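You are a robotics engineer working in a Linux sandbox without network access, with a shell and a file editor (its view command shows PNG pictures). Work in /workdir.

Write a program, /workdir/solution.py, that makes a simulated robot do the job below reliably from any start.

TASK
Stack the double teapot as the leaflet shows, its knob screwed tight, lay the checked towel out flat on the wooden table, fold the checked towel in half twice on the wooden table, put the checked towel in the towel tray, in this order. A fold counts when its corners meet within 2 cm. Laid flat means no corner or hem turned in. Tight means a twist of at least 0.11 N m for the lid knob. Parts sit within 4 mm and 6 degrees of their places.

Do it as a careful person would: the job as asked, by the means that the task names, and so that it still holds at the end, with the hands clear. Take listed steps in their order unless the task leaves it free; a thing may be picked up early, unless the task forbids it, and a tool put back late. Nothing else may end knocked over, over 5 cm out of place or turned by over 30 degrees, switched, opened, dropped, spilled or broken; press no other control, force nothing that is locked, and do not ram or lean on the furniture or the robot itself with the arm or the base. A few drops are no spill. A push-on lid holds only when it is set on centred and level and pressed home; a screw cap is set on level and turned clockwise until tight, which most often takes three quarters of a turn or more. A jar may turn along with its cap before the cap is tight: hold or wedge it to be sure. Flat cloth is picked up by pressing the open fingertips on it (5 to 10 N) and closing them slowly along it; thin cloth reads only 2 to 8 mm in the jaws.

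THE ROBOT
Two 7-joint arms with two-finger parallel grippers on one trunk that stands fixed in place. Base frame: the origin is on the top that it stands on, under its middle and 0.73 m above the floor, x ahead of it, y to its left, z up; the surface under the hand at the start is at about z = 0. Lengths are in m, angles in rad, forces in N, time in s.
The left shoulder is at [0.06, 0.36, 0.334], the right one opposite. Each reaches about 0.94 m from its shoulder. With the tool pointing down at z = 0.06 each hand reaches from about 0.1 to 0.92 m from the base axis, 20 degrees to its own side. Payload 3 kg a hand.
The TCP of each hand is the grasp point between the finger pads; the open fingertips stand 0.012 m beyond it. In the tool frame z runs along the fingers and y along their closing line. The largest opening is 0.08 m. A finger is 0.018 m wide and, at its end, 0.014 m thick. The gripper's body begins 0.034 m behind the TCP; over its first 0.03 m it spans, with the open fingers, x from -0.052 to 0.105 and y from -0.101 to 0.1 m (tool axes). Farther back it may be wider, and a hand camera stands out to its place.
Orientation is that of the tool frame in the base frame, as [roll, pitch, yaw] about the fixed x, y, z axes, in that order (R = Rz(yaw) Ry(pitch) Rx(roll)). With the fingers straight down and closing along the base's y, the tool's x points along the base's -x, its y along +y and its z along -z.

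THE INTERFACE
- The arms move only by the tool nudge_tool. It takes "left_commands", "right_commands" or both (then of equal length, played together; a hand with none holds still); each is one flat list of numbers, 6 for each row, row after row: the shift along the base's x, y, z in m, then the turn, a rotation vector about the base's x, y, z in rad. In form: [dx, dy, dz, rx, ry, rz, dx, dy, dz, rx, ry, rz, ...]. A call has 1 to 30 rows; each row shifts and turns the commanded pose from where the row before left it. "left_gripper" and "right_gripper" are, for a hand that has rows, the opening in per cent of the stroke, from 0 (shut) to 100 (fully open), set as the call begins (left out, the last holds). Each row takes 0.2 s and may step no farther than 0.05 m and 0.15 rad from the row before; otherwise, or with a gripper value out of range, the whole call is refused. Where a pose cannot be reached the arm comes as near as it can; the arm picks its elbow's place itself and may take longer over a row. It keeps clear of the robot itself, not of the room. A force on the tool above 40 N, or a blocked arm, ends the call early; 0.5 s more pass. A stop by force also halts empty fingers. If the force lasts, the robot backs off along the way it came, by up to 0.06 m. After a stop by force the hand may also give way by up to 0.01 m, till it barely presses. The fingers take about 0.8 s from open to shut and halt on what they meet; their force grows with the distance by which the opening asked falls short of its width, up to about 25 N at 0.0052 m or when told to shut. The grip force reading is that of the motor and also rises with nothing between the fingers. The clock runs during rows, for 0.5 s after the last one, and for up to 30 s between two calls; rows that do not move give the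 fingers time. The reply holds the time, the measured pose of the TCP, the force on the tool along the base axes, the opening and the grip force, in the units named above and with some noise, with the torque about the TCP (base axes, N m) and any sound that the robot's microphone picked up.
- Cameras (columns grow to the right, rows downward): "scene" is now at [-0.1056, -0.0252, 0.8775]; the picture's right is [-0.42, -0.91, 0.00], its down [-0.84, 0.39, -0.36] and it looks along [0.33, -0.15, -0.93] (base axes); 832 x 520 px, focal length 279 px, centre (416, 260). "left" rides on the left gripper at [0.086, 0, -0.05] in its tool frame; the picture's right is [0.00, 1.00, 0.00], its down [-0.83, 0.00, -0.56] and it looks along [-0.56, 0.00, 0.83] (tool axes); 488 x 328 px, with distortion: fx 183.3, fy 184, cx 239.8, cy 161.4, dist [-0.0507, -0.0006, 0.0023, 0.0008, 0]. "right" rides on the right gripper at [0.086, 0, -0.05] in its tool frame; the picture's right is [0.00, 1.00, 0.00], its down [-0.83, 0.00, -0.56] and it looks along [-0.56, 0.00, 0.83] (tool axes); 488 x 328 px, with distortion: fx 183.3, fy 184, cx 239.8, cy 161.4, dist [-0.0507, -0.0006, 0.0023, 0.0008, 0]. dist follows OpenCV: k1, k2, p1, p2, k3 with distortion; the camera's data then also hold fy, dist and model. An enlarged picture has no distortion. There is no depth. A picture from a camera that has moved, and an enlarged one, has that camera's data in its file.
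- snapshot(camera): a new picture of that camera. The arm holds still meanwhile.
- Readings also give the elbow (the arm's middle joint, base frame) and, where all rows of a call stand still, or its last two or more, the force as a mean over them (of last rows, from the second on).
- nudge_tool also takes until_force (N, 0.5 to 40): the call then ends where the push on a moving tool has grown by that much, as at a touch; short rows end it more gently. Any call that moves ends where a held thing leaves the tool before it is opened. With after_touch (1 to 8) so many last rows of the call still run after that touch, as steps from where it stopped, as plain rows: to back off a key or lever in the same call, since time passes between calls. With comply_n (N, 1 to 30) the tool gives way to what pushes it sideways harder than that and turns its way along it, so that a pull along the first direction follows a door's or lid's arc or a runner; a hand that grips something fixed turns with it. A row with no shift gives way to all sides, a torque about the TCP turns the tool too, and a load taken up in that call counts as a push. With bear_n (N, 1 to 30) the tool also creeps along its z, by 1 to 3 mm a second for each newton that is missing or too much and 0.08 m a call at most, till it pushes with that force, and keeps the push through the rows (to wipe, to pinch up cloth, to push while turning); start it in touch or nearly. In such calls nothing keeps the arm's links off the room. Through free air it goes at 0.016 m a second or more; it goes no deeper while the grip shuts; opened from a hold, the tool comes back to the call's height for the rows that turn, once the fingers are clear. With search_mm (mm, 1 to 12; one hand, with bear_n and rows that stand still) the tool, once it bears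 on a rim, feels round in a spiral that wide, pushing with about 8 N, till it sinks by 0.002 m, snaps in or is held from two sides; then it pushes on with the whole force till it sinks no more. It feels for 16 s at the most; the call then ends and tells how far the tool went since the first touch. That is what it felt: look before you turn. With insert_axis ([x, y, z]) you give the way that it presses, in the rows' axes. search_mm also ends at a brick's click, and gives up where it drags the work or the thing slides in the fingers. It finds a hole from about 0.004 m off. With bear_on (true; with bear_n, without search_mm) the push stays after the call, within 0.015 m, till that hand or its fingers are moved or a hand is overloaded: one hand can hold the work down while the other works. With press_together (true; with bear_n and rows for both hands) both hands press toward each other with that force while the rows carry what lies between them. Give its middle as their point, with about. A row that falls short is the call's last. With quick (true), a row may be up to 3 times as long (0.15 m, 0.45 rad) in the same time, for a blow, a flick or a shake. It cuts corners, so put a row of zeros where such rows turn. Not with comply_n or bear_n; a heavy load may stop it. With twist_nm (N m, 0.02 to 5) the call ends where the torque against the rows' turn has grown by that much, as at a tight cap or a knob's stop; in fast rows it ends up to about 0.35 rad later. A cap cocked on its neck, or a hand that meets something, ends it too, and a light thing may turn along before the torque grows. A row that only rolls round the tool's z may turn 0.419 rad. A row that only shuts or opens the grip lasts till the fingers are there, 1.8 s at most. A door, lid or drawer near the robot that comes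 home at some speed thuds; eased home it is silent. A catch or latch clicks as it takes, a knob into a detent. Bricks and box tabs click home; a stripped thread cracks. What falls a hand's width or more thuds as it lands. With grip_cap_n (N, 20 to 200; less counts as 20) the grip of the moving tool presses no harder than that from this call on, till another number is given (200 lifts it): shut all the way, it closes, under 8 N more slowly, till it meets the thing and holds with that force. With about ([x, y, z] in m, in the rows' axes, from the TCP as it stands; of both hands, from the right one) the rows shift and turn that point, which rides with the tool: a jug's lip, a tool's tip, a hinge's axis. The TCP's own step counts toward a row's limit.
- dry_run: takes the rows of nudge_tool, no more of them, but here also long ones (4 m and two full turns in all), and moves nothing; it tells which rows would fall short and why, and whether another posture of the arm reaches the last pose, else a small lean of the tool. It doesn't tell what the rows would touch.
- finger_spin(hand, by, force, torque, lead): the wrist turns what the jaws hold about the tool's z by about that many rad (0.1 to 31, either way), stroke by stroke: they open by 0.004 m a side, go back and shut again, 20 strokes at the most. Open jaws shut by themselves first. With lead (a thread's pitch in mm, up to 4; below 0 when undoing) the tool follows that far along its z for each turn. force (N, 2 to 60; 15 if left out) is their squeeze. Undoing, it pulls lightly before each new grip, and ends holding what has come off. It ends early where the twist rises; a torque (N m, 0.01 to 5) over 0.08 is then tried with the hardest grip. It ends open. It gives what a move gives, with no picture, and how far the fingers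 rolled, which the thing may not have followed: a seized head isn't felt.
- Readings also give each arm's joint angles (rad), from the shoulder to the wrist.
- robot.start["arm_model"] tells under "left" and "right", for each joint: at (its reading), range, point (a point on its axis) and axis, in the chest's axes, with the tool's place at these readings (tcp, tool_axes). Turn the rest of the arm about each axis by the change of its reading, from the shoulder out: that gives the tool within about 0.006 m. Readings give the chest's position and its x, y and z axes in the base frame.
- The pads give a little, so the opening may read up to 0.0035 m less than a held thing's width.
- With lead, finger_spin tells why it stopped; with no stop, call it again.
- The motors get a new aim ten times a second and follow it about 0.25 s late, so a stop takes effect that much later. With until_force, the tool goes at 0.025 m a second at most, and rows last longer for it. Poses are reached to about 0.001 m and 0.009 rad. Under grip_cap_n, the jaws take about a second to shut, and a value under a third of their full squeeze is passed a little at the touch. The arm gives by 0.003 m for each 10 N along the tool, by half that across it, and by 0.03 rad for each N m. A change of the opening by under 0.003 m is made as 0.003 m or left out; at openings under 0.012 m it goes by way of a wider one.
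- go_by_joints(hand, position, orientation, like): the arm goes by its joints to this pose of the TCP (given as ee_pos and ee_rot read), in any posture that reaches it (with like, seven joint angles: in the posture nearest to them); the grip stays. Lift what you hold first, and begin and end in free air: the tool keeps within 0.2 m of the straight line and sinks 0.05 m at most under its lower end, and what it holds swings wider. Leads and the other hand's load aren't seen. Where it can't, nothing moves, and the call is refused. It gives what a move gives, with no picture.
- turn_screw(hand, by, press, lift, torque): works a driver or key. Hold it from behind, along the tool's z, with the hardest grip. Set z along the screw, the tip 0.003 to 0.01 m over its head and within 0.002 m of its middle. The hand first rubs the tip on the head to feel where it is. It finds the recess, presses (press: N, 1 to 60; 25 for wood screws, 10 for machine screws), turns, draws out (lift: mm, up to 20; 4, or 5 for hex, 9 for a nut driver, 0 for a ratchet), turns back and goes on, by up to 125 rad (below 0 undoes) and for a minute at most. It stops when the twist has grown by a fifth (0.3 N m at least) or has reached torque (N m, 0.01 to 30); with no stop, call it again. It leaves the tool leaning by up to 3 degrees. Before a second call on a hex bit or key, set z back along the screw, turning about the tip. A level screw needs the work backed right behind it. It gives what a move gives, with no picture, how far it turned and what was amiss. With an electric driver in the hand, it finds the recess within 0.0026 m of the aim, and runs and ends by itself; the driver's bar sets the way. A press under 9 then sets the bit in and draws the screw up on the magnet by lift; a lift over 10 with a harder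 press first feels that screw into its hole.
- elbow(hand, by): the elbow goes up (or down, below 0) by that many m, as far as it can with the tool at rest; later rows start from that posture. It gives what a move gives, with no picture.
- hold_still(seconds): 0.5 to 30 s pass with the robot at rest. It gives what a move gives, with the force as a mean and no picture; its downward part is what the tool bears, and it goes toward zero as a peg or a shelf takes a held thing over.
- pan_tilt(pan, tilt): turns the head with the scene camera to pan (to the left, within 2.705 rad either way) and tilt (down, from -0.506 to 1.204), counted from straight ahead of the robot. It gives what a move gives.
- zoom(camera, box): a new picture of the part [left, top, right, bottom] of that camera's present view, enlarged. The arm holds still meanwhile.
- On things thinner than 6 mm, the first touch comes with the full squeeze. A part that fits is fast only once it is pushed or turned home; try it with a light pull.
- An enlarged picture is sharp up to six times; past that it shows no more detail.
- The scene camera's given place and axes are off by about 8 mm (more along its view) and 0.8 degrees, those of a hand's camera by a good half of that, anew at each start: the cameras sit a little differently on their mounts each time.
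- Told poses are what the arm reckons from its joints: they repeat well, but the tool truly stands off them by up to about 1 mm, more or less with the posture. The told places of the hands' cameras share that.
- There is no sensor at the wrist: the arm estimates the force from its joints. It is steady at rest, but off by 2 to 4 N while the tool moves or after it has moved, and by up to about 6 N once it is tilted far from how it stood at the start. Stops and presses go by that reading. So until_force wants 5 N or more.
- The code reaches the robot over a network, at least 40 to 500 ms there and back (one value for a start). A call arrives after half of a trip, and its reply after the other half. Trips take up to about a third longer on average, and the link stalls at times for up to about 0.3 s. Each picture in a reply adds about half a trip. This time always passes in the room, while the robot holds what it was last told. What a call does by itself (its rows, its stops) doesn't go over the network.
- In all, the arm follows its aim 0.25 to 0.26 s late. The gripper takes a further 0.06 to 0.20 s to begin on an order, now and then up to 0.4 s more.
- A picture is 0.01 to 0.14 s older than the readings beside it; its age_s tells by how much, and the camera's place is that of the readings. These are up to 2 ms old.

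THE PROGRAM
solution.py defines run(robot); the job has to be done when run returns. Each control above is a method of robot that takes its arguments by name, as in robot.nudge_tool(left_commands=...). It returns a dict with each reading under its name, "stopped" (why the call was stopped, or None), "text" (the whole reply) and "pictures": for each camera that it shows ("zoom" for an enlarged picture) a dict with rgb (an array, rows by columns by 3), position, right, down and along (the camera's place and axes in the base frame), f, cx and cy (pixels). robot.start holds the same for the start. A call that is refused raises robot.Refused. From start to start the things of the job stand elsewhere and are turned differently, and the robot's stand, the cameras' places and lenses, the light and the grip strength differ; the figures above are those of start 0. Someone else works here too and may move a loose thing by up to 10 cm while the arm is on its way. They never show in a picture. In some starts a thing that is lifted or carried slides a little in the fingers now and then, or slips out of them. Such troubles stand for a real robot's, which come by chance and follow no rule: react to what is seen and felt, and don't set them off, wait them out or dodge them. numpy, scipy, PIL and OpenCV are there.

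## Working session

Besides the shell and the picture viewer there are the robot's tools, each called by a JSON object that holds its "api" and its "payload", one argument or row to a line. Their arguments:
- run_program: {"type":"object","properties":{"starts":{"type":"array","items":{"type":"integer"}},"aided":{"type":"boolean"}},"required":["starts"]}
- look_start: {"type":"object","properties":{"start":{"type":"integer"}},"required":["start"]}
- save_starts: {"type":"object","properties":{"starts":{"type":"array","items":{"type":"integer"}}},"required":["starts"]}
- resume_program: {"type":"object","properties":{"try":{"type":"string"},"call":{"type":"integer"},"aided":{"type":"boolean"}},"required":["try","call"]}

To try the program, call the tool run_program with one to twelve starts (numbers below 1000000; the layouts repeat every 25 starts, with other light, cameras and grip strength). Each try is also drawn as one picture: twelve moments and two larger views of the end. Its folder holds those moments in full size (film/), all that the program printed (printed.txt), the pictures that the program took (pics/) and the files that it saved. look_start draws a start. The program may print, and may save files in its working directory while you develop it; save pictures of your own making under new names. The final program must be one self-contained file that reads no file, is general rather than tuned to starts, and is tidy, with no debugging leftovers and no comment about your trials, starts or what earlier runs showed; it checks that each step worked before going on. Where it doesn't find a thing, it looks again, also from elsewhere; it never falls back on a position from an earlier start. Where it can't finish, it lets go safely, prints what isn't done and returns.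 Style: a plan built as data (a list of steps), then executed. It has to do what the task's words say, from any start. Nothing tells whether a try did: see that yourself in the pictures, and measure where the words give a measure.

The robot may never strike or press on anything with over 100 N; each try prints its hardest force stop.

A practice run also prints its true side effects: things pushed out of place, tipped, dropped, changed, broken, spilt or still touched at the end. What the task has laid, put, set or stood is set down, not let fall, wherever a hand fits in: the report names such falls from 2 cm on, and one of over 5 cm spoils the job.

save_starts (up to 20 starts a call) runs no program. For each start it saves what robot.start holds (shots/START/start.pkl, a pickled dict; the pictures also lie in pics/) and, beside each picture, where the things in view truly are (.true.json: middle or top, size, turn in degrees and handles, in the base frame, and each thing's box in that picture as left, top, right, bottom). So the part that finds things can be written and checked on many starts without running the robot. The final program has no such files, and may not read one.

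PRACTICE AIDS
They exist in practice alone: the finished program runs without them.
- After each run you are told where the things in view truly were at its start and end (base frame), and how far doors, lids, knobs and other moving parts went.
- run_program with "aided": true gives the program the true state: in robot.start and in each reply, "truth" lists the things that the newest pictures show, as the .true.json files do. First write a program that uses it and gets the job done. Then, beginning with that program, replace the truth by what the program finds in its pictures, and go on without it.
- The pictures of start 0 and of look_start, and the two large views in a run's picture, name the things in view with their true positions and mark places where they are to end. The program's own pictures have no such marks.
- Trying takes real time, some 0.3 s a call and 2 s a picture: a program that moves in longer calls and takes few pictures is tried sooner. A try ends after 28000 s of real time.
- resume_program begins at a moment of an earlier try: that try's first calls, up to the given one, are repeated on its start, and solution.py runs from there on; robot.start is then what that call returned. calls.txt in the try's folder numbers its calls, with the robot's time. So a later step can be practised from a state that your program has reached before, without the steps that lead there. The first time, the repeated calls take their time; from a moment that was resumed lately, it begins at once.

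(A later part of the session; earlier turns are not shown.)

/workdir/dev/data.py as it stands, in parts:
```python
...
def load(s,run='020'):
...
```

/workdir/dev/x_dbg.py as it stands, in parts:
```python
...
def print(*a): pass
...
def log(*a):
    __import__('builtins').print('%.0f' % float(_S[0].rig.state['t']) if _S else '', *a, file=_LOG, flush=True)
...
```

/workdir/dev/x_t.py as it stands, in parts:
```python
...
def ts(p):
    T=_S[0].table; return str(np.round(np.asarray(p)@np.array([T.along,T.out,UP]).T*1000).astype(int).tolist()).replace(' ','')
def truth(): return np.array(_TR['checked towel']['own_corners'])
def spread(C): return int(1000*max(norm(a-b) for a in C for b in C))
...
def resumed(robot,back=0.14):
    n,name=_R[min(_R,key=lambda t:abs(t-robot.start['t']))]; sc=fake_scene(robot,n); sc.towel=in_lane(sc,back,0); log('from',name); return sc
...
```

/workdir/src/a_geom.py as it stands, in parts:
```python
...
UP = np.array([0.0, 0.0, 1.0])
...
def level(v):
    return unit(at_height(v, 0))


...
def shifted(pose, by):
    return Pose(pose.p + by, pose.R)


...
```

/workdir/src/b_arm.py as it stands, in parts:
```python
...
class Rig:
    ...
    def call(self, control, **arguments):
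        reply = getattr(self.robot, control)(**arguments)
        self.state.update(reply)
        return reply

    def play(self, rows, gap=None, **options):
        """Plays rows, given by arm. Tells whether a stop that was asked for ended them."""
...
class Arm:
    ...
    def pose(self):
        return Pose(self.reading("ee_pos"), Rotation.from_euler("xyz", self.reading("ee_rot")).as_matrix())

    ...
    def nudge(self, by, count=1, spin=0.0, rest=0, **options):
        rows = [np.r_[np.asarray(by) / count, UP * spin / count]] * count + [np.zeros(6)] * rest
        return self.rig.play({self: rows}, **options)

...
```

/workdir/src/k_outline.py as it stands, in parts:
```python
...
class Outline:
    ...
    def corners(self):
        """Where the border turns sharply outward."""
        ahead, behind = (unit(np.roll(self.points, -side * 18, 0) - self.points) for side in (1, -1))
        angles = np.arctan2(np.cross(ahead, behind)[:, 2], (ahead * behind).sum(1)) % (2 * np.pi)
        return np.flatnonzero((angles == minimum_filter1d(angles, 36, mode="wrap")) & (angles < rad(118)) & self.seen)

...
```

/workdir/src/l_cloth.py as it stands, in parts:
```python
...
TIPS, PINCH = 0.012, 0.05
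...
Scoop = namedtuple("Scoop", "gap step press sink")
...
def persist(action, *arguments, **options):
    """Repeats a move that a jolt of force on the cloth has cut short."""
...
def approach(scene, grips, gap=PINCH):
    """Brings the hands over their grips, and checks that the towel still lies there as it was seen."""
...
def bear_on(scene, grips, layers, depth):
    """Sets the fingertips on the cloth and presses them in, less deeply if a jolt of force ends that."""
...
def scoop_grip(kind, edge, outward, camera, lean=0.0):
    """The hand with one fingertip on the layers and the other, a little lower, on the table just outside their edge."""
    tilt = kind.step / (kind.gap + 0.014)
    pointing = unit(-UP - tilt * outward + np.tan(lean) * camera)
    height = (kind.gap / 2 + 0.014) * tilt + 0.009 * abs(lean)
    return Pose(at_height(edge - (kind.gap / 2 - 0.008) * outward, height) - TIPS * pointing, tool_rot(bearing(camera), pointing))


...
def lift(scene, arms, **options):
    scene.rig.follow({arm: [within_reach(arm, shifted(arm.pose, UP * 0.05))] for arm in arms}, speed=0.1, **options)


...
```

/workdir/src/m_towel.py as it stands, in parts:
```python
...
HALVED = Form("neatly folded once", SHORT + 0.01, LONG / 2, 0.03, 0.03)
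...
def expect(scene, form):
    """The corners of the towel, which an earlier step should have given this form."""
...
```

```bash
cd /workdir; ./sm 112
```

```text
100: call 170 in row 3 (right hand): the torque grew by the amount asked; the commande [] [0.5603, -0.3149, 0.2294]; ok find c16 move c16 teapot c37 strainer c58 lid c79 collar c100 knob c121 screw c173; pinch l 2.5 r 2.8; see .1116 [292 413 290 386] mis 40 c203 o1.0 t0.008 z [1 1]; !! lay | is not lying flat c176-203; see .1127 [291 416 293 391] mis 37 c206 o1.0 t0.008 z [1 1]; pinch l 2.5 r 2.8; see .1137 [291 413 295 400] mis 36 c230 o1.0 t0.007 z [1 1]; !! lay | is not lying flat c203-230; see .1124 [287 391 290 390] mis 28 c233 o1.0 t0.007 z [1 1]; pinch l 2.5 r 2.5; see .1122 [291 405 296 361] mis 31 c257 o1.0 t0.007 z [1 1]; !! lay | is not lying flat c230-257; see .1135 [292 412 295 369] mis 32 c260 o1.0 t0.007 z [1 1]; pinch l 2.8 r 2.5; see .1104 [293 402 262 389] mis 50 c284 o1.0 t0.007 z [1 1]; !! lay | is not lying flat c257-284; see .1126 [293 409 295 353] mis 30 c287 o1.0 t0.007 z [1 1]; pinch l 2.8 r 3.1; see .1100 [288 391 238 388] mis 41 c311 o1.0 t0.007 z [1 1]; !! lay | is not lying flat c284-311; 
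101: call 221 in row 2 (right hand): the torque grew by the amount asked; the commande [] [0.5898, -0.3526, 0.221]; ok find c16 move c39 teapot c60 strainer c81 lid c102 collar c123 knob c144 screw c224; pinch l 2.5 r 2.5; see .1133 [291 391 289 389] mis 14 c255 o1.0 t0.006 z [1 1]; pinch l 2.9 r 2.2; see .0601 [303 203 307 198] mis 8 c274 F1 [-13,1,-3] [-9,9,-2]; !! fold again | the fingers met something above c274-284; see .0600 [303 204 306 201] mis 9 c291 F1 [-13,1,-3] [-9,9,-2]; !! fold again | the fingers met something above c288-301; see .0599 [304 204 306 200] mis 10 c308 F1 [-13,1,-3] [-9,9,-2]; !! fold again | is not between the fingers c305-328; see .0577 [303 202 264 202] mis 14 c338 F1 [-12,1,-3] [-8,8,-1]; !! fold again | is not neatly folded once c335-338; !! fold once | is not lying flat c338-338; 
102: call 100 ['right(row 3: joint 1 at its end (1 is at the shoulder); short by 0.003 m and 0.0'] [0.3602, -0.83, 0.108]; !! put the collar on the | the right arm falls short c97-100; call 103 ['right(row 1: joint 1 at its end (1 is at the shoulder); short by 0.01 m and 0.0 '] [0.3595, -0.8303, 0.1466]; !! put the collar on the | the right arm falls short c102-103; call 106 ['right(row 1: joint 1 at its end (1 is at the shoulder); short by 0.009 m and 0.0'] [0.3594, -0.832, 0.1758]; !! put the collar on the | the right arm falls short c105-106; call 109 ['right(row 2: joint 1 at its end (1 is at the shoulder); short by 0.035 m and 0.0'] [0.3588, -0.8346, 0.1965]; !! put the collar on the | the right arm falls short c108-109; call 112 ['right(row 2: joint 1 at its end (1 is at the shoulder); short by 0.04 m and 0.0 '] [0.3585, -0.8361, 0.2112]; !! put the collar on the | the right arm falls short c111-112; 
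103: !! move parts that would | no way to take the collar c16-20; !! move parts that would | no way to take the collar c22-26; !! move parts that would | no way to take the collar c28-32; !! move parts that would | no way to take the collar c34-38; 
104: !! move parts that would | the strainer is no longer where it was c24-30; call 208 in row 2 (right hand): the torque grew by the amount asked; the commande [] [0.5772, -0.321, 0.2302]; ok find c24 move c54 teapot c75 strainer c96 lid c117 collar c138 knob c159 screw c211; pinch l 2.7 r 2.5; drape 0.03 55; see .1132 [288 390 294 394] mis 13 c251 o1.0 t0.007 z [1 1]; pinch l 2.7 r 2.5; see .0596 [300 206 307 198] mis 9 c270 F1 [-11,1,-2] [-7,8,-1]; scoop l 4.2 r 4.8; see .0303 [146 195 144 209] mis 7 c307 F2 30 [[-22,0,6],[8,-2,2],[-7,-5,2],[-12,4,1]] z26; scoop r 4.0; scooped 25; up 24; in 0.05 0.015 27; put 27 t75; TRAY 38 [[-34,4,11],[-18,13,5],[0,0,5],[-1,-15,6]] 0.057 c346; free 38 c2 [67,50,5]; !! put in the t | is not wholly in the tray c307-346; see .0289 [186 141 188 157] mis 14 c349 F2 38 [[-348,137,11],[-333,145,5],[-314,133,5],[-315,118,6]] z57; !! put in the t | is not neatly folded twice c346-349; !! fold again | is not neatly folded once c349-349; !! fold once | is not lying flat c349-349; see .0284 [182 140 181 158] mis 17 c352 F2 38 [[-348,137,11],[-333,145,5],[-314,133,5],[-315,118,6]] z57; !! lay | no short side of lies open c349-352; 
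105: call 170 in row 2 (right hand): the torque grew by the amount asked; the commande [] [0.5561, -0.316, 0.2205]; ok find c16 move c16 teapot c37 strainer c58 lid c79 collar c100 knob c121 screw c173; pinch l 2.7 r 2.7; see .1131 [289 394 292 397] mis 13 c203 o1.0 t0.008 z [1 1]; pinch l 2.7 r 2.7; see .0593 [299 204 304 198] mis 9 c222 F1 [-8,1,-2] [-6,11,0]; scoop l 3.8 r 4.9; see .0303 [149 193 141 213] mis 9 c259 F2 92 [[-82,8,8],[11,0,6],[-6,-5,2],[-8,4,1]] z37; scoop r 6.8; scooped 88; up 90; in 0.05 0.015 94; put 102 t77; TRAY 82 [[11,-63,15],[-18,14,5],[0,0,6],[-7,-7,5]] 0.051 c298; free 82 c2 [43,65,6]; ok lay c203 fold c222 fold c259 towel c298; 
109: !! put the collar on the | the collar is no longer where it was c80-86; call 185 in row 2 (right hand): the torque grew by the amount asked; the commande [] [0.5233, -0.2811, 0.2297]; ok find c16 move c16 teapot c37 strainer c58 lid c80 collar c115 knob c136 screw c188; pinch l 3.0 r 3.0; see .1136 [290 396 287 393] mis 14 c218 o1.0 t0.007 z [1 6]; pinch l 2.9 r 2.5; see .0593 [301 201 303 198] mis 9 c237 F1 [-9,-1,-2] [-7,6,-1]; call 248 in row 1 (left hand): the held thing left the tool; the commanded pose i [] [0.261, 0.0127, 0.0142]; scoop l 4.3 r 4.3; see .0307 [149 192 144 210] mis 11 c275 F2 27 [[8,0,14],[16,3,10],[-3,-5,1],[-9,2,1]] z28; scoop r 3.7; scooped 27; up 28; call 322 ["right(row 13: the arm would meet the robot's body; short by 0.006 m and 0.0 rad)"] [0.1654, 0.1877, 0.1101]; !! put in the t | the right arm falls short c275-322; call 323 ["right(row 1: the arm would meet the robot's body; short by 0.01 m and 0.0 rad)"] [0.1659, 0.1874, 0.11]; !! backing off | the right arm falls short c322-323; see .0287 [200 143 170 145] mis 20 c330 F2 33 [[-266,135,15],[-257,133,9],[-245,111,5],[-254,105,5]]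 z43; !! put in the t | is not neatly folded twice c325-330; !! fold again | is not neatly folded once c330-330; !! fold once | is not lying flat c330-330; call 332 ['right(row 4: the arm would meet the other arm; short by 0.013 m and 0.0 rad)'] [0.1385, 0.1581, 0.3787]; see .0292 [203 143 169 149] mis 23 c333 F2 33 [[-266,135,15],[-257,133,9],[-245,111,5],[-254,105,5]] z43; !! lay | no short side of lies open c330-333; 
110: call 47 in row 3 (right hand): the held thing left the tool; the commanded pose [] [0.4198, -0.7719, 0.0865]; !! put the strainer in th | stopped in row 3 (right hand): the held thing left the tool; the commanded pose is now the c37-47; !! put the knob on the st | the knob is no longer where it was c124-130; !! put the knob on the st | the knob is no longer where it was c132-138; !! put the knob on the st | the knob is no longer where it was c140-146; !! put the knob on the st | the knob is no longer where it was c148-154; !! put the knob on the st | the knob is no longer where it was c156-162; 
112: call 170 in row 2 (right hand): the torque grew by the amount asked; the commande [] [0.5588, -0.317, 0.2271]; ok find c16 move c16 teapot c37 strainer c58 lid c79 collar c100 knob c121 screw c173; pinch l 2.3 r 2.6; see .1127 [291 390 291 393] mis 12 c203 o0.99 t0.012 z [1 2]; pinch l 2.6 r 2.6; see .0600 [303 204 308 200] mis 9 c222 F1 [-11,0,-3] [-12,6,2]; scoop l 5.6 r 4.3; see .0278 [136 193 137 207] mis 11 c259 F2 55 [[-54,7,15],[-12,10,20],[0,2,1],[-10,6,2]] z22; scoop r 6.3; scooped 55; up 66; in 0.03 0.054 63; put 59 t81; call 310 ["right(row 1: the arm would meet the robot's body; short by 0.004 m and 0.035 rad"] [0.0829, 0.1618, 0.0916]; !! put in the t | the right arm falls short c259-310; call 314 ['right(row 4: the arm would meet the other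 arm; short by 0.011 m and 0.14 rad)'] [0.0874, 0.1594, 0.1594]; !! put in the t | the right arm falls short c312-314; call 316 ['right(row 1: the arm would meet the other arm; short by 0.007 m and 0.0 rad)'] [0.0875, 0.1594, 0.1594]; !! backing off | the right arm falls short c314-316; call 318 ['right(row 1: the arm would meet the other arm; short by 0.005 m and 0.07 rad)'] [0.0873, 0.1597, 0.1601]; !! put in the t | the right arm falls short c316-318; call 320 ['right(row 1: the arm would meet the other arm; short by 0.007 m and 0.0 rad)'] [0.0872, 0.1596, 0.16]; !! backing off | the right arm falls short c318-320; call 322 ['right(row 1: the arm would meet the other arm; short by 0.006 m and 0.07 rad)'] [0.0872, 0.1596, 0.16]; !! put in the t | the right arm falls short c320-322; call 324 ['right(row 1: the arm would meet the other arm; short by 0.007 m and 0.0 rad)'] [0.0872, 0.1596, 0.16]; !! backing off | the right arm falls short c322-324; 
116: call 170 in row 3 (right hand): the torque grew by the amount asked; the commande [] [0.3762, -0.5424, 0.2291]; ok find c16 move c16 teapot c37 strainer c58 lid c79 collar c100 knob c121 screw c173; slide [-63,-22,0] [-11,38,0]; slide [-19,-12,0] [0,0,0]; call 197 ['left (row 20: the arm would meet the other arm; short by 0.023 m and 0.087 rad)'] [0.3553, -0.3429, 0.0645]; !! lay | the left arm falls short c176-197; call 206 ['left (row 20: the arm would meet the other arm; short by 0.017 m and 0.07 rad)'] [0.3561, -0.3444, 0.0639]; !! lay | the left arm falls short c201-206; call 215 ['left (row 20: the arm would meet the other arm; short by 0.019 m and 0.07 rad)'] [0.3566, -0.343, 0.0644]; !! lay | the left arm falls short c210-215; call 224 ['left (row 20: the arm would meet the other arm; short by 0.017 m and 0.07 rad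)'] [0.3568, -0.343, 0.0632]; !! lay | the left arm falls short c219-224; call 233 ['left (row 20: the arm would meet the other arm; short by 0.012 m and 0.052 rad)'] [0.3562, -0.344, 0.0637]; !! lay | the left arm falls short c228-233; 
118: !! move parts that would | no way to take the strainer c24-28; !! move parts that would | no way to take the strainer c30-34; !! move parts that would | no way to take the strainer c36-40; !! move parts that would | no way to take the strainer c42-46; 
119: call 174 in row 2 (right hand): the torque grew by the amount asked; the commande [] [0.6009, -0.3529, 0.2295]; ok find c16 move c20 teapot c41 strainer c62 lid c83 collar c104 knob c125 screw c177; pinch l 2.9 r 2.9; see .1134 [289 394 290 390] mis 14 c208 o1.0 t0.006 z [1 1]; pinch l 2.9 r 2.3; see .0597 [304 202 303 197] mis 8 c227 F1 [-11,4,-2] [-8,12,0]; scoop l 4.6 r 4.6; see .0308 [144 202 151 205] mis 9 c264 F2 27 [[-22,-2,21],[-9,1,17],[-3,-9,2],[-8,1,1]] z32; call 282 in row 1 (right hand): the held thing left the tool; the commanded pose [] [0.5041, -0.0484, 0.0164]; scoop r 4.6; scooped 26; up 18; in 0.05 0.042 20; put 20 t78; call 303 ['right(row 4: the arm would meet the other arm; short by 0.008 m and 0.0 rad)'] [0.0873, 0.1836, 0.0786]; call 305 ["right(row 2: the arm would meet the robot's body; short by 0.016 m and 0.14 rad)"] [0.0904, 0.1816, 0.0852]; !! put in the t | the right arm falls short c264-305; call 307 ['right(row 1: the arm would meet the other arm; short by 0.006 m and 0.0 rad)'] [0.0906, 0.1815, 0.0887]; !! backing off | the right arm falls short c305-307; call 309 ['right(row 1: the arm would meet the other arm; short by 0.006 m and 0.07 rad)'] [0.0904, 0.1815, 0.0887]; !! put in the t | the right arm falls short c307-309; call 311 ['right(row 1: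 the arm would meet the other arm; short by 0.01 m and 0.0 rad)'] [0.0904, 0.1815, 0.0887]; !! backing off | the right arm falls short c309-311; call 313 ['right(row 1: the arm would meet the other arm; short by 0.006 m and 0.07 rad)'] [0.0904, 0.1815, 0.0887]; !! put in the t | the right arm falls short c311-313; call 315 ['right(row 1: the arm would meet the other arm; short by 0.009 m and 0.0 rad)'] [0.0903, 0.1816, 0.0903]; !! backing off | the right arm falls short c313-315; call 317 ["right(row 1: the arm would meet the robot's body; short by 0.005 m and 0.052 rad"] [0.0902, 0.1813, 0.0912]; !! put in the t | the right arm falls short c315-317; 
```

```bash
cd /workdir && python - <<'E'
import json,glob,numpy as np
for d in sorted(glob.glob('runs/112_start*/data.json')):
    D=json.load(open(d))
    if 'held' not in D: continue
    print(d.split('start')[1][:3],end=' ')
    for k in ('held','seen','end','open','swept 0.016'):
        e=D[k][0]; C=np.array(e['C']); o=np.array(e['r'])*[1,1,0] if k in('held','seen') else C[2]*[1,1,0]
        print(k[:4]+str(e['c']),str(np.round(C[:2]-o).astype(int).tolist()).replace(' ',''),end=' ')
    print()
E
cat dev/at
```

```text
104 held291 [[-1,-13,11],[-2,-14,13]] seen294 [[-1,-12,109],[-3,-14,111]] end297 [[-57,8,15],[-58,7,17]] open299 [[-54,6,10],[-52,8,22]] swep303 [[-16,6,6],[15,4,2]] 
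105 held243 [[-2,-15,13],[-2,-15,17]] seen246 [[-2,-14,110],[-2,-15,115]] end249 [[-59,6,17],[-59,6,21]] open251 [[-50,6,13],[-50,7,14]] swep255 [[-77,15,8],[17,6,6]] 
109 held259 [[-2,-7,17],[-2,-12,20]] seen262 [[-2,-8,112],[-2,-12,115]] end265 [[-56,15,19],[-57,10,22]] open267 [[-53,9,20],[-48,13,21]] swep271 [[11,6,14],[20,8,10]] 
112 held243 [[-1,-10,14],[-2,-12,27]] seen246 [[-1,-10,109],[-1,-13,121]] end249 [[-59,9,15],[-59,7,28]] open251 [[-57,7,13],[-23,11,18]] swep255 [[-54,6,15],[-11,8,20]] 
119 held248 [[-2,-10,11],[-2,-14,19]] seen251 [[-1,-10,108],[-2,-14,116]] end254 [[-60,11,16],[-61,7,23]] open256 [[-55,11,32],[-25,7,18]] swep260 [[-19,6,21],[-6,9,17]] 
#!/usr/bin/env python
"""at cols scale run start:call,call ... : montage of the zoom pictures taken at (or last before) these calls"""
import sys,glob,subprocess
cols,sc,run=sys.argv[1:4]; files=[]
for a in sys.argv[4:]:
    st,cs=a.split(':'); d=glob.glob('/workdir/runs/%s_start%s'%(run if '/' not in st else st.split('/')[0],st.split('/')[-1]))[0]
    zs=[int(l.split()[0]) for l in open(d+'/calls.txt') if l.split()[-1]=='zoom']; P=sorted(glob.glob(d+'/pics/*_zoom.png'))
    P=P[-len(zs):] if len(P)>len(zs) else P; zs=zs[-len(P):]
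    for c in cs.split(','):
        i=max(i for i,z in enumerate(zs) if z<=int(c)); files.append(P[i])
subprocess.run(['python','/workdir/dev/mont.py','/workdir/pics/m0.png',cols,sc]+files)
```

```bash
cd /workdir && cat > dev/f2 <<'E'
#!/usr/bin/env python
import json,glob,sys,numpy as np
for r in sys.argv[1:]:
  for d in sorted(glob.glob('/workdir/runs/%s_start*/data.json'%r)):
    D=json.load(open(d))
    if 'held' not in D or 'end' not in D: continue
    print(r,d.split('start')[1].split('/')[0],'g%.1f'%(1000*D['held'][0]['g'][1]),end=' ')
    for k in ['held','end','open']+[k for k in D if k.startswith('swept')]:
        if k not in D: continue
        e=D[k][0]; C=np.array(e['C']); o=np.array(e['r'])*[1,1,0] if k in('held','seen') else C[2]*[1,1,0]
        print(k[:4]+str(e['c']),str(np.round(C[:2]-o).astype(int).tolist()).replace(' ',''),end=' ')
    print()
E
chmod +x dev/f2; dev/f2 091 095 100 101 102 103 104; dev/at 4 0.62 112 104:291,297,299,303 105:243,249,251,255 112:243,249,251,255
```

```text
095 11 g5.5 held67 [[-2,-14,19],[-2,-12,28]] end73 [[-58,6,19],[-58,6,28]] open75 [[-53,8,24],[-30,7,22]] swep79 [[-6,4,5],[2,5,5]] 
095 12 g6.0 held55 [[-1,-15,11],[-2,-12,18]] end61 [[-59,10,12],[-61,11,19]] open63 [[-53,6,16],[-46,11,17]] swep67 [[3,6,5],[8,8,5]] 
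095 13 g7.1 held110 [[-3,-14,19],[-2,-10,30]] end116 [[-58,11,14],[-57,11,25]] open118 [[-48,7,14],[-40,11,23]] swep122 [[-2,5,13],[6,11,2]] 
095 4 g3.5 held105 [[-1,-13,24],[-8,-12,53]] end111 [[-59,12,24],[-69,8,49]] open113 [[-53,8,8],[-55,11,37]] swep117 [[-3,11,20],[11,12,5]] 
095 5 g7.1 held54 [[-1,-15,11],[-3,-13,14]] end60 [[-56,11,11],[-57,12,15]] open62 [[-47,4,12],[-40,7,22]] swep66 [[-1,6,16],[10,4,4]] 
100 31 g5.5 held283 [[-2,-17,10],[-2,-15,26]] end289 [[-57,8,11],[-57,6,27]] open291 [[-51,6,25],[-30,7,20]] swep295 [[-2,3,11],[-1,5,10]] 
100 32 g2.6 held282 [[-64,9,5],[-10,-7,2]] end288 [[-163,94,10],[-66,23,6]] open290 [[-162,91,1],[-63,26,6]] swep294 [[-132,127,6],[-32,35,21]] 
100 34 g4.3 held350 [[-1,-8,12],[-1,-12,23]] end356 [[-57,15,14],[-57,9,23]] open358 [[-50,13,23],[-40,9,18]] swep362 [[-2,17,22],[-17,21,19]] 
100 37 g4.6 held250 [[1,-12,10],[0,-12,12]] end256 [[-57,10,12],[-59,10,13]] open258 [[-51,4,17],[-44,7,12]] swep262 [[-6,5,10],[11,6,6]] 
```

View /workdir/pics/m0.png

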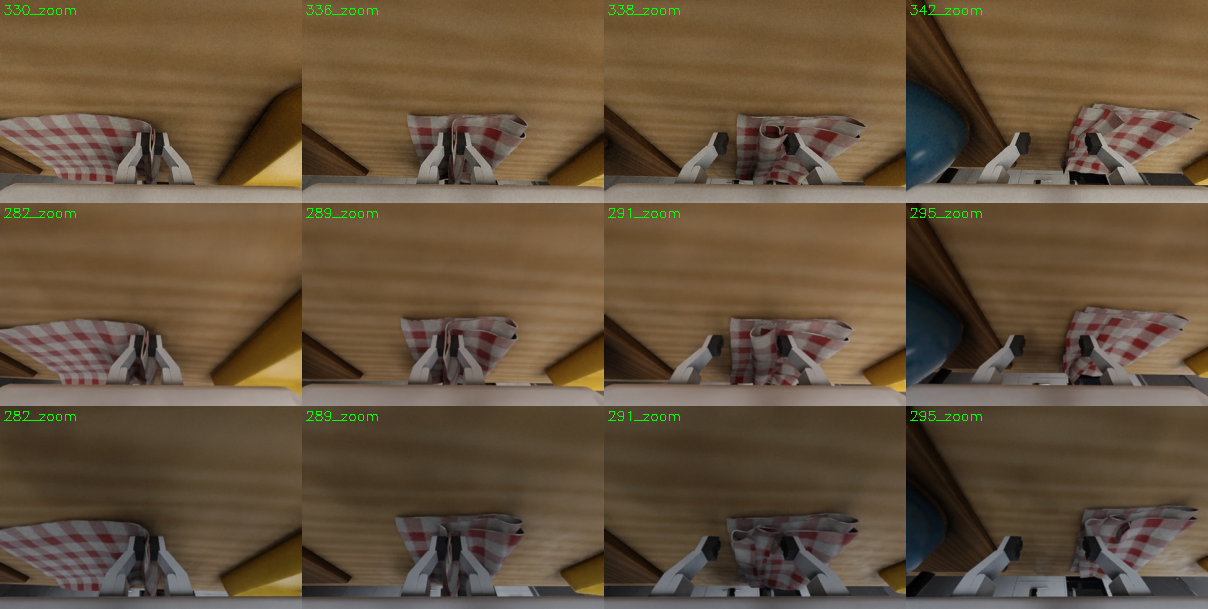

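```bash
cd /workdir && echo "112:112:249 112:105:249 112:119:254 112:104:297" >> dev/points.txt && cat > dev/x_r.py <<'E'
def side(sc,label):
    sc.right.rig.call('zoom',camera='right',box=[150,130,370,278]); C=truth(); tip=sc.right.pose.p-sc.way*sc.right.gap/2-UP*TIPS
    log(label,spread(C),ts(C[:2]-C[2]*[1,1,0]),'face',ts(tip-C[2]*[1,1,0]),'c2',ts(C[2]-sc.c2))
def begin(robot):
    sc=resumed(robot); y=sc.right.pose.R[:,1]; sc.way=level(y*np.sign(y@sc.table.along))
    sc.right.rig.call('zoom',camera='right',box=[150,130,370,278]); sc.c2=truth()[2]; return sc
def both(sc,*steps,speed=0.04):
    P={a:[] for a in sc.arms}; d=0*UP
    for x,z in steps:
        d=d+(x*sc.way+z*UP)/1000
        for a in sc.arms: P[a].append(shifted(a.pose,d))
    persist(sc.rig.follow,P,speed=speed)
def finish(sc):
    lift(sc,sc.arms); side(sc,'free'); C=truth(); log(ts(C-C[2]*[1,1,0]))
E
cat > dev/x_e.py <<'E'
def run(robot):
    sc=begin(robot)
    both(sc,(0,-3.5)); side(sc,'low')
    sc.rig.play({arm: [np.r_[sc.way * 0.066 / 8, 0, 0, 0]] * 4 for arm in sc.arms}, gap=0.066); side(sc,'open')
    for s in ((5,0),(8,12),(10,10),(12,3),(15,-12),(25,-9)):
        both(sc,s); side(sc,str(s))
    finish(sc)
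E
./mx dev/x_r.py
```

```text
(no output)
```

{"api": "resume_program", "payload": {
  "try": "112_start112",
  "call": 249,
  "aided": true
}}

```text
start 112: the program ran to its end; ended at 427 s after 19 calls; force stops 0; side effects: none; picture: runs/113_start112/film.png
truly, at the start (base frame, m): enamel kettle middle [0.558, -0.316, 0.06], turned 45.0 degrees; enamel teapot middle [0.698, -0.502, 0.046], turned -126.0 degrees; tea strainer middle [0.82, -0.277, 0.032], turned 147.0 degrees; teapot lid middle [0.857, -0.382, 0.02], turned -89.0 degrees; knob collar middle [0.572, -0.047, 0.004], turned 131.0 degrees; lid knob middle [0.718, -0.18, 0.01], turned -179.0 degrees; checked towel middle [0.315, -0.086, 0.01], its own corners [[0.502, -0.074, 0.001], [0.3, 0.113, 0.001], [0.312, -0.094, 0.013], [0.313, -0.292, 0.002]], 59% lying open; wooden table top [0.265, -0.251, 0.0], turned 135.0 degrees; towel tray top [0.144, 0.168, 0.004], turned 121.0 degrees; drying board middle [0.622, -0.339, 0.005], turned 135.0 degrees; teapot leaflet middle [0.463, -0.617, 0.133], turned 135.0 degrees
truly, at the end (base frame, m): enamel kettle middle [0.559, -0.315, 0.06], turned 45.0 degrees; enamel teapot middle [0.56, -0.313, 0.142], turned 43.0 degrees; tea strainer middle [0.557, -0.317, 0.167], turned -53.0 degrees; teapot lid middle [0.557, -0.317, 0.207], turned 150.0 degrees; knob collar middle [0.557, -0.317, 0.213], turned -34.0 degrees; lid knob middle [0.557, -0.317, 0.227], turned 41.0 degrees; checked towel middle [0.423, -0.028, 0.005], its own corners [[0.379, -0.117, 0.018], [0.402, -0.129, 0.019], [0.407, -0.143, 0.001], [0.403, -0.133, 0.001]], 24% lying open; wooden table top [0.265, -0.251, 0.0], turned 135.0 degrees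; towel tray top [0.144, 0.168, 0.004], turned 121.0 degrees; drying board middle [0.622, -0.339, 0.005], turned 135.0 degrees; teapot leaflet middle [0.463, -0.617, 0.133], turned 135.0 degrees
```

```bash
cd /workdir; cat runs/113*/log.txt; C=5 dev/last 10 0.55 113
```

```text
411 from 112:112:249
413 low 64 [[-59,9,11],[-59,7,24]] face [-60,20,10] c2 [0,0,0]
414 open 41 [[-38,-1,17],[-21,6,17]] face [-61,16,11] c2 [3,3,0]
416 (5, 0) 41 [[-38,-1,17],[-21,6,17]] face [-56,17,11] c2 [3,3,0]
418 (8, 12) 41 [[-38,-1,17],[-20,6,16]] face [-48,16,22] c2 [3,3,0]
419 (10, 10) 41 [[-38,-1,17],[-20,6,16]] face [-38,17,33] c2 [3,3,0]
421 (12, 3) 41 [[-38,-1,17],[-20,6,16]] face [-26,17,35] c2 [3,3,0]
422 (15, -12) 41 [[-38,-1,17],[-20,6,16]] face [-10,17,23] c2 [3,3,0]
424 (25, -9) 42 [[-39,-1,18],[-8,8,12]] face [15,17,15] c2 [3,3,0]
426 free 41 [[-38,-1,18],[-13,6,19]] face [14,17,64] c2 [3,3,0]
426 [[-38,-1,18],[-13,6,19],[0,0,1],[-10,4,1]]
```

View /workdir/pics/m0.png

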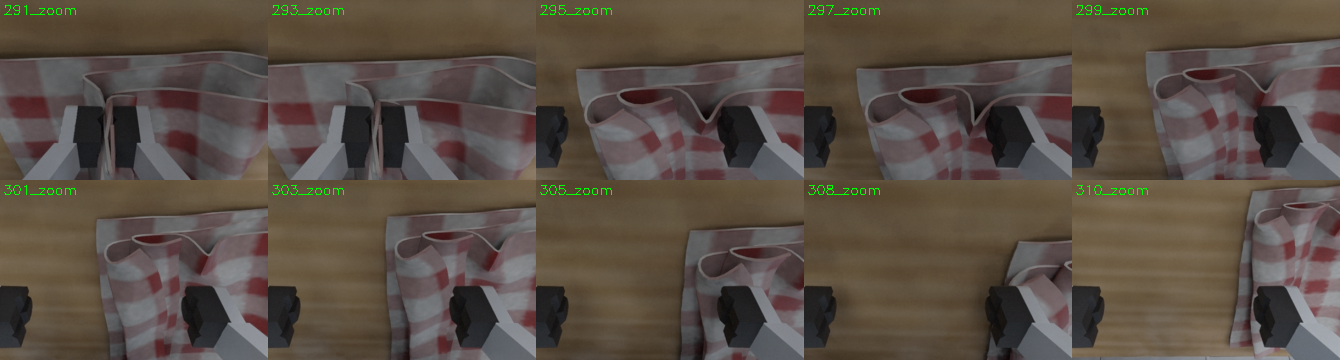

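```bash
cd /workdir
for s in 11 12 5; do grep -h "F1" runs/095_start$s/log.txt | head -2; done; grep -n "leaning\|def hand_boxes" -A0 src/*.py | head -3; sed -n '/def hand_boxes/,/^$/p' src/d_shapes.py
```

```text
46   pinch l 2.6 (F1 z0.2) r 2.4 (F1 z-0.2)
110   see 0.0608 [305 207 302 199] mis 14 c52 F1 [-12,-1,-2] [-11,5,1] hem [1,-3,-3]
91   see 0.0596 [302 200 303 200] mis 16 c40 F1 [-10,-1,-2] [-8,6,0] hem [2,-2,-2]
115   scoop l 6.5 (F1 z0.4) r 6.0 (F3 z0.5)
102   see 0.0597 [303 201 308 197] mis 9 c39 F1 [-10,0,-2] [-7,7,-1] hem [1,-1,-3]
src/a_geom.py:57:def leaning(direction, angle):
--
src/c_view.py:127:def hand_boxes(gap):
```

```bash
cd /workdir && sed -n 125,137p src/c_view.py; echo "095:5:39 095:12:40" >> dev/points.txt; cat > dev/x_e.py <<'E'
def view(sc,label,o):
    sc.right.rig.call('zoom',camera='right',box=[150,130,370,278]); C=truth(); tip=sc.right.pose.p-sc.way*sc.right.gap/2-UP*TIPS
    log(label,ts(C[:2]-o),'face',ts(tip-o),'g%.1f'%(1000*sc.right.gap))
def run(robot):
    sc=resumed(robot); left,right=sc.arms; corners=expect(sc,HALVED)
    way, across = level(corners[1] - corners[0]), level(corners[3] - corners[0]); outward = np.cross(UP, across); sc.way=-outward
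    K=Scoop(0.06,0.0015,0.001,0)
    grips={right: scoop_grip(K, corners[0] + 0.016 * across, outward, -across)}
    approach(sc,grips,K.gap); bear_on(sc,grips,3,K.press); o=corners[0]; view(sc,'down',o)
    for x,z in ((11,0),(7,7),(10,12),(12,12),(12,8),(6,0),(0,-15),(0,-18)):
        persist(right.go,shifted(right.pose,(x*sc.way+z*UP)/1000),speed=0.04); view(sc,str((x,z)),o)
    right.nudge(outward*0.03,4,gap=0); view(sc,'shut',o)
E
./mx dev/x_r.py
```

```text
def hand_boxes(gap):
    """The hand as boxes (low and high corners) in the tool's frame; the fingers come first."""
    fingers = [((-wide, gap / 2, back), (wide, gap / 2 + thick, front))
               for wide, thick, back, front in ((0.009, 0.016, -0.01, 0.012), (0.011, 0.027, -0.034, -0.01))]
    fingers += [((low[0], -high[1], low[2]), (high[0], -low[1], high[2])) for low, high in fingers]
    return np.array(fingers + [((-0.027, -0.101, -0.11), (0.027, 0.101, -0.034)), ((-0.052, -0.02, -0.11), (0, 0.02, -0.034)),
                               ((0, -0.025, -0.11), (0.112, 0.025, -0.034)), ((-0.046, -0.046, -0.2), (0.046, 0.046, -0.11))])


def box(low, high):
    return np.array(list(itertools.product(*zip(low, high))))
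```

{"api": "resume_program", "payload": {
  "try": "095_start5",
  "call": 39,
  "aided": true
}}

```text
start 5: the program ran to its end; ended at 135 s after 27 calls; force stops 0; side effects: check towel is still touched; picture: runs/114_start5/film.png
truly, at the start (base frame, m): enamel kettle middle [0.559, -0.315, 0.06], turned 45.0 degrees; enamel teapot middle [0.733, -0.476, 0.045], turned 49.0 degrees; tea strainer middle [0.85, -0.352, 0.032], turned -153.0 degrees; teapot lid middle [0.762, -0.23, 0.026], turned 89.0 degrees; knob collar middle [0.516, -0.124, 0.004], turned 52.0 degrees; lid knob middle [0.677, -0.117, 0.01], turned -78.0 degrees; checked towel middle [0.387, -0.03, 0.01], its own corners [[0.573, -0.005, 0.001], [0.36, 0.169, 0.001], [0.385, -0.038, 0.012], [0.399, -0.235, 0.002]], 60% lying open; wooden table top [0.265, -0.251, 0.0], turned 135.0 degrees; towel tray top [0.156, 0.129, 0.004], turned 133.0 degrees; teapot leaflet middle [0.49, -0.661, 0.133], turned 138.0 degrees; drying board middle [0.622, -0.339, 0.005], turned 135.0 degrees
truly, at the end (base frame, m): enamel kettle middle [0.559, -0.315, 0.06], turned 45.0 degrees; enamel teapot middle [0.733, -0.476, 0.045], turned 49.0 degrees; tea strainer middle [0.85, -0.352, 0.032], turned -153.0 degrees; teapot lid middle [0.762, -0.23, 0.026], turned 89.0 degrees; knob collar middle [0.516, -0.124, 0.004], turned 52.0 degrees; lid knob middle [0.677, -0.117, 0.01], turned -78.0 degrees; checked towel middle [0.427, -0.046, 0.003], its own corners [[0.252, -0.007, 0.004], [0.26, -0.013, 0.006], [0.461, -0.216, 0.003], [0.461, -0.206, 0.002]], 50% lying open; wooden table top [0.265, -0.251, 0.0], turned 135.0 degrees; towel tray top [0.156, 0.129, 0.004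], turned 133.0 degrees; towel tray middle [0.156, 0.129, 0.015], turned 133.0 degrees
```

```bash
cd /workdir; cat runs/114*/log.txt; C=5 dev/last 10 0.55 114
```

```text
103 from 095:5:39
105   see 0.0595 [302 201 309 196] mis 9 c3 F1 [-10,0,-2] [-7,7,-1] hem [2,-2,-3]
114 down [[-2,-1,3],[8,0,4]] face [-8,16,2] g60.1
116 (11, 0) [[8,-4,7],[19,-3,8]] face [2,16,2] g59.8
119 (7, 7) [[4,-4,4],[14,-2,6]] face [10,16,8] g60.1
121 (10, 12) [[4,-4,4],[14,-2,6]] face [19,15,19] g60.1
123 (12, 12) [[4,-4,4],[14,-2,6]] face [32,15,32] g60.1
125 (12, 8) [[4,-4,4],[14,-2,6]] face [43,15,39] g60.1
127 (6, 0) [[4,-4,4],[14,-2,6]] face [50,15,40] g60.1
129 (0, -15) [[4,-4,4],[14,-2,6]] face [50,15,25] g60.1
131 (0, -18) [[4,-4,4],[14,-2,5]] face [50,14,6] g60.1
134 shut [[4,-4,4],[14,-2,6]] face [50,15,6] g0.0
```

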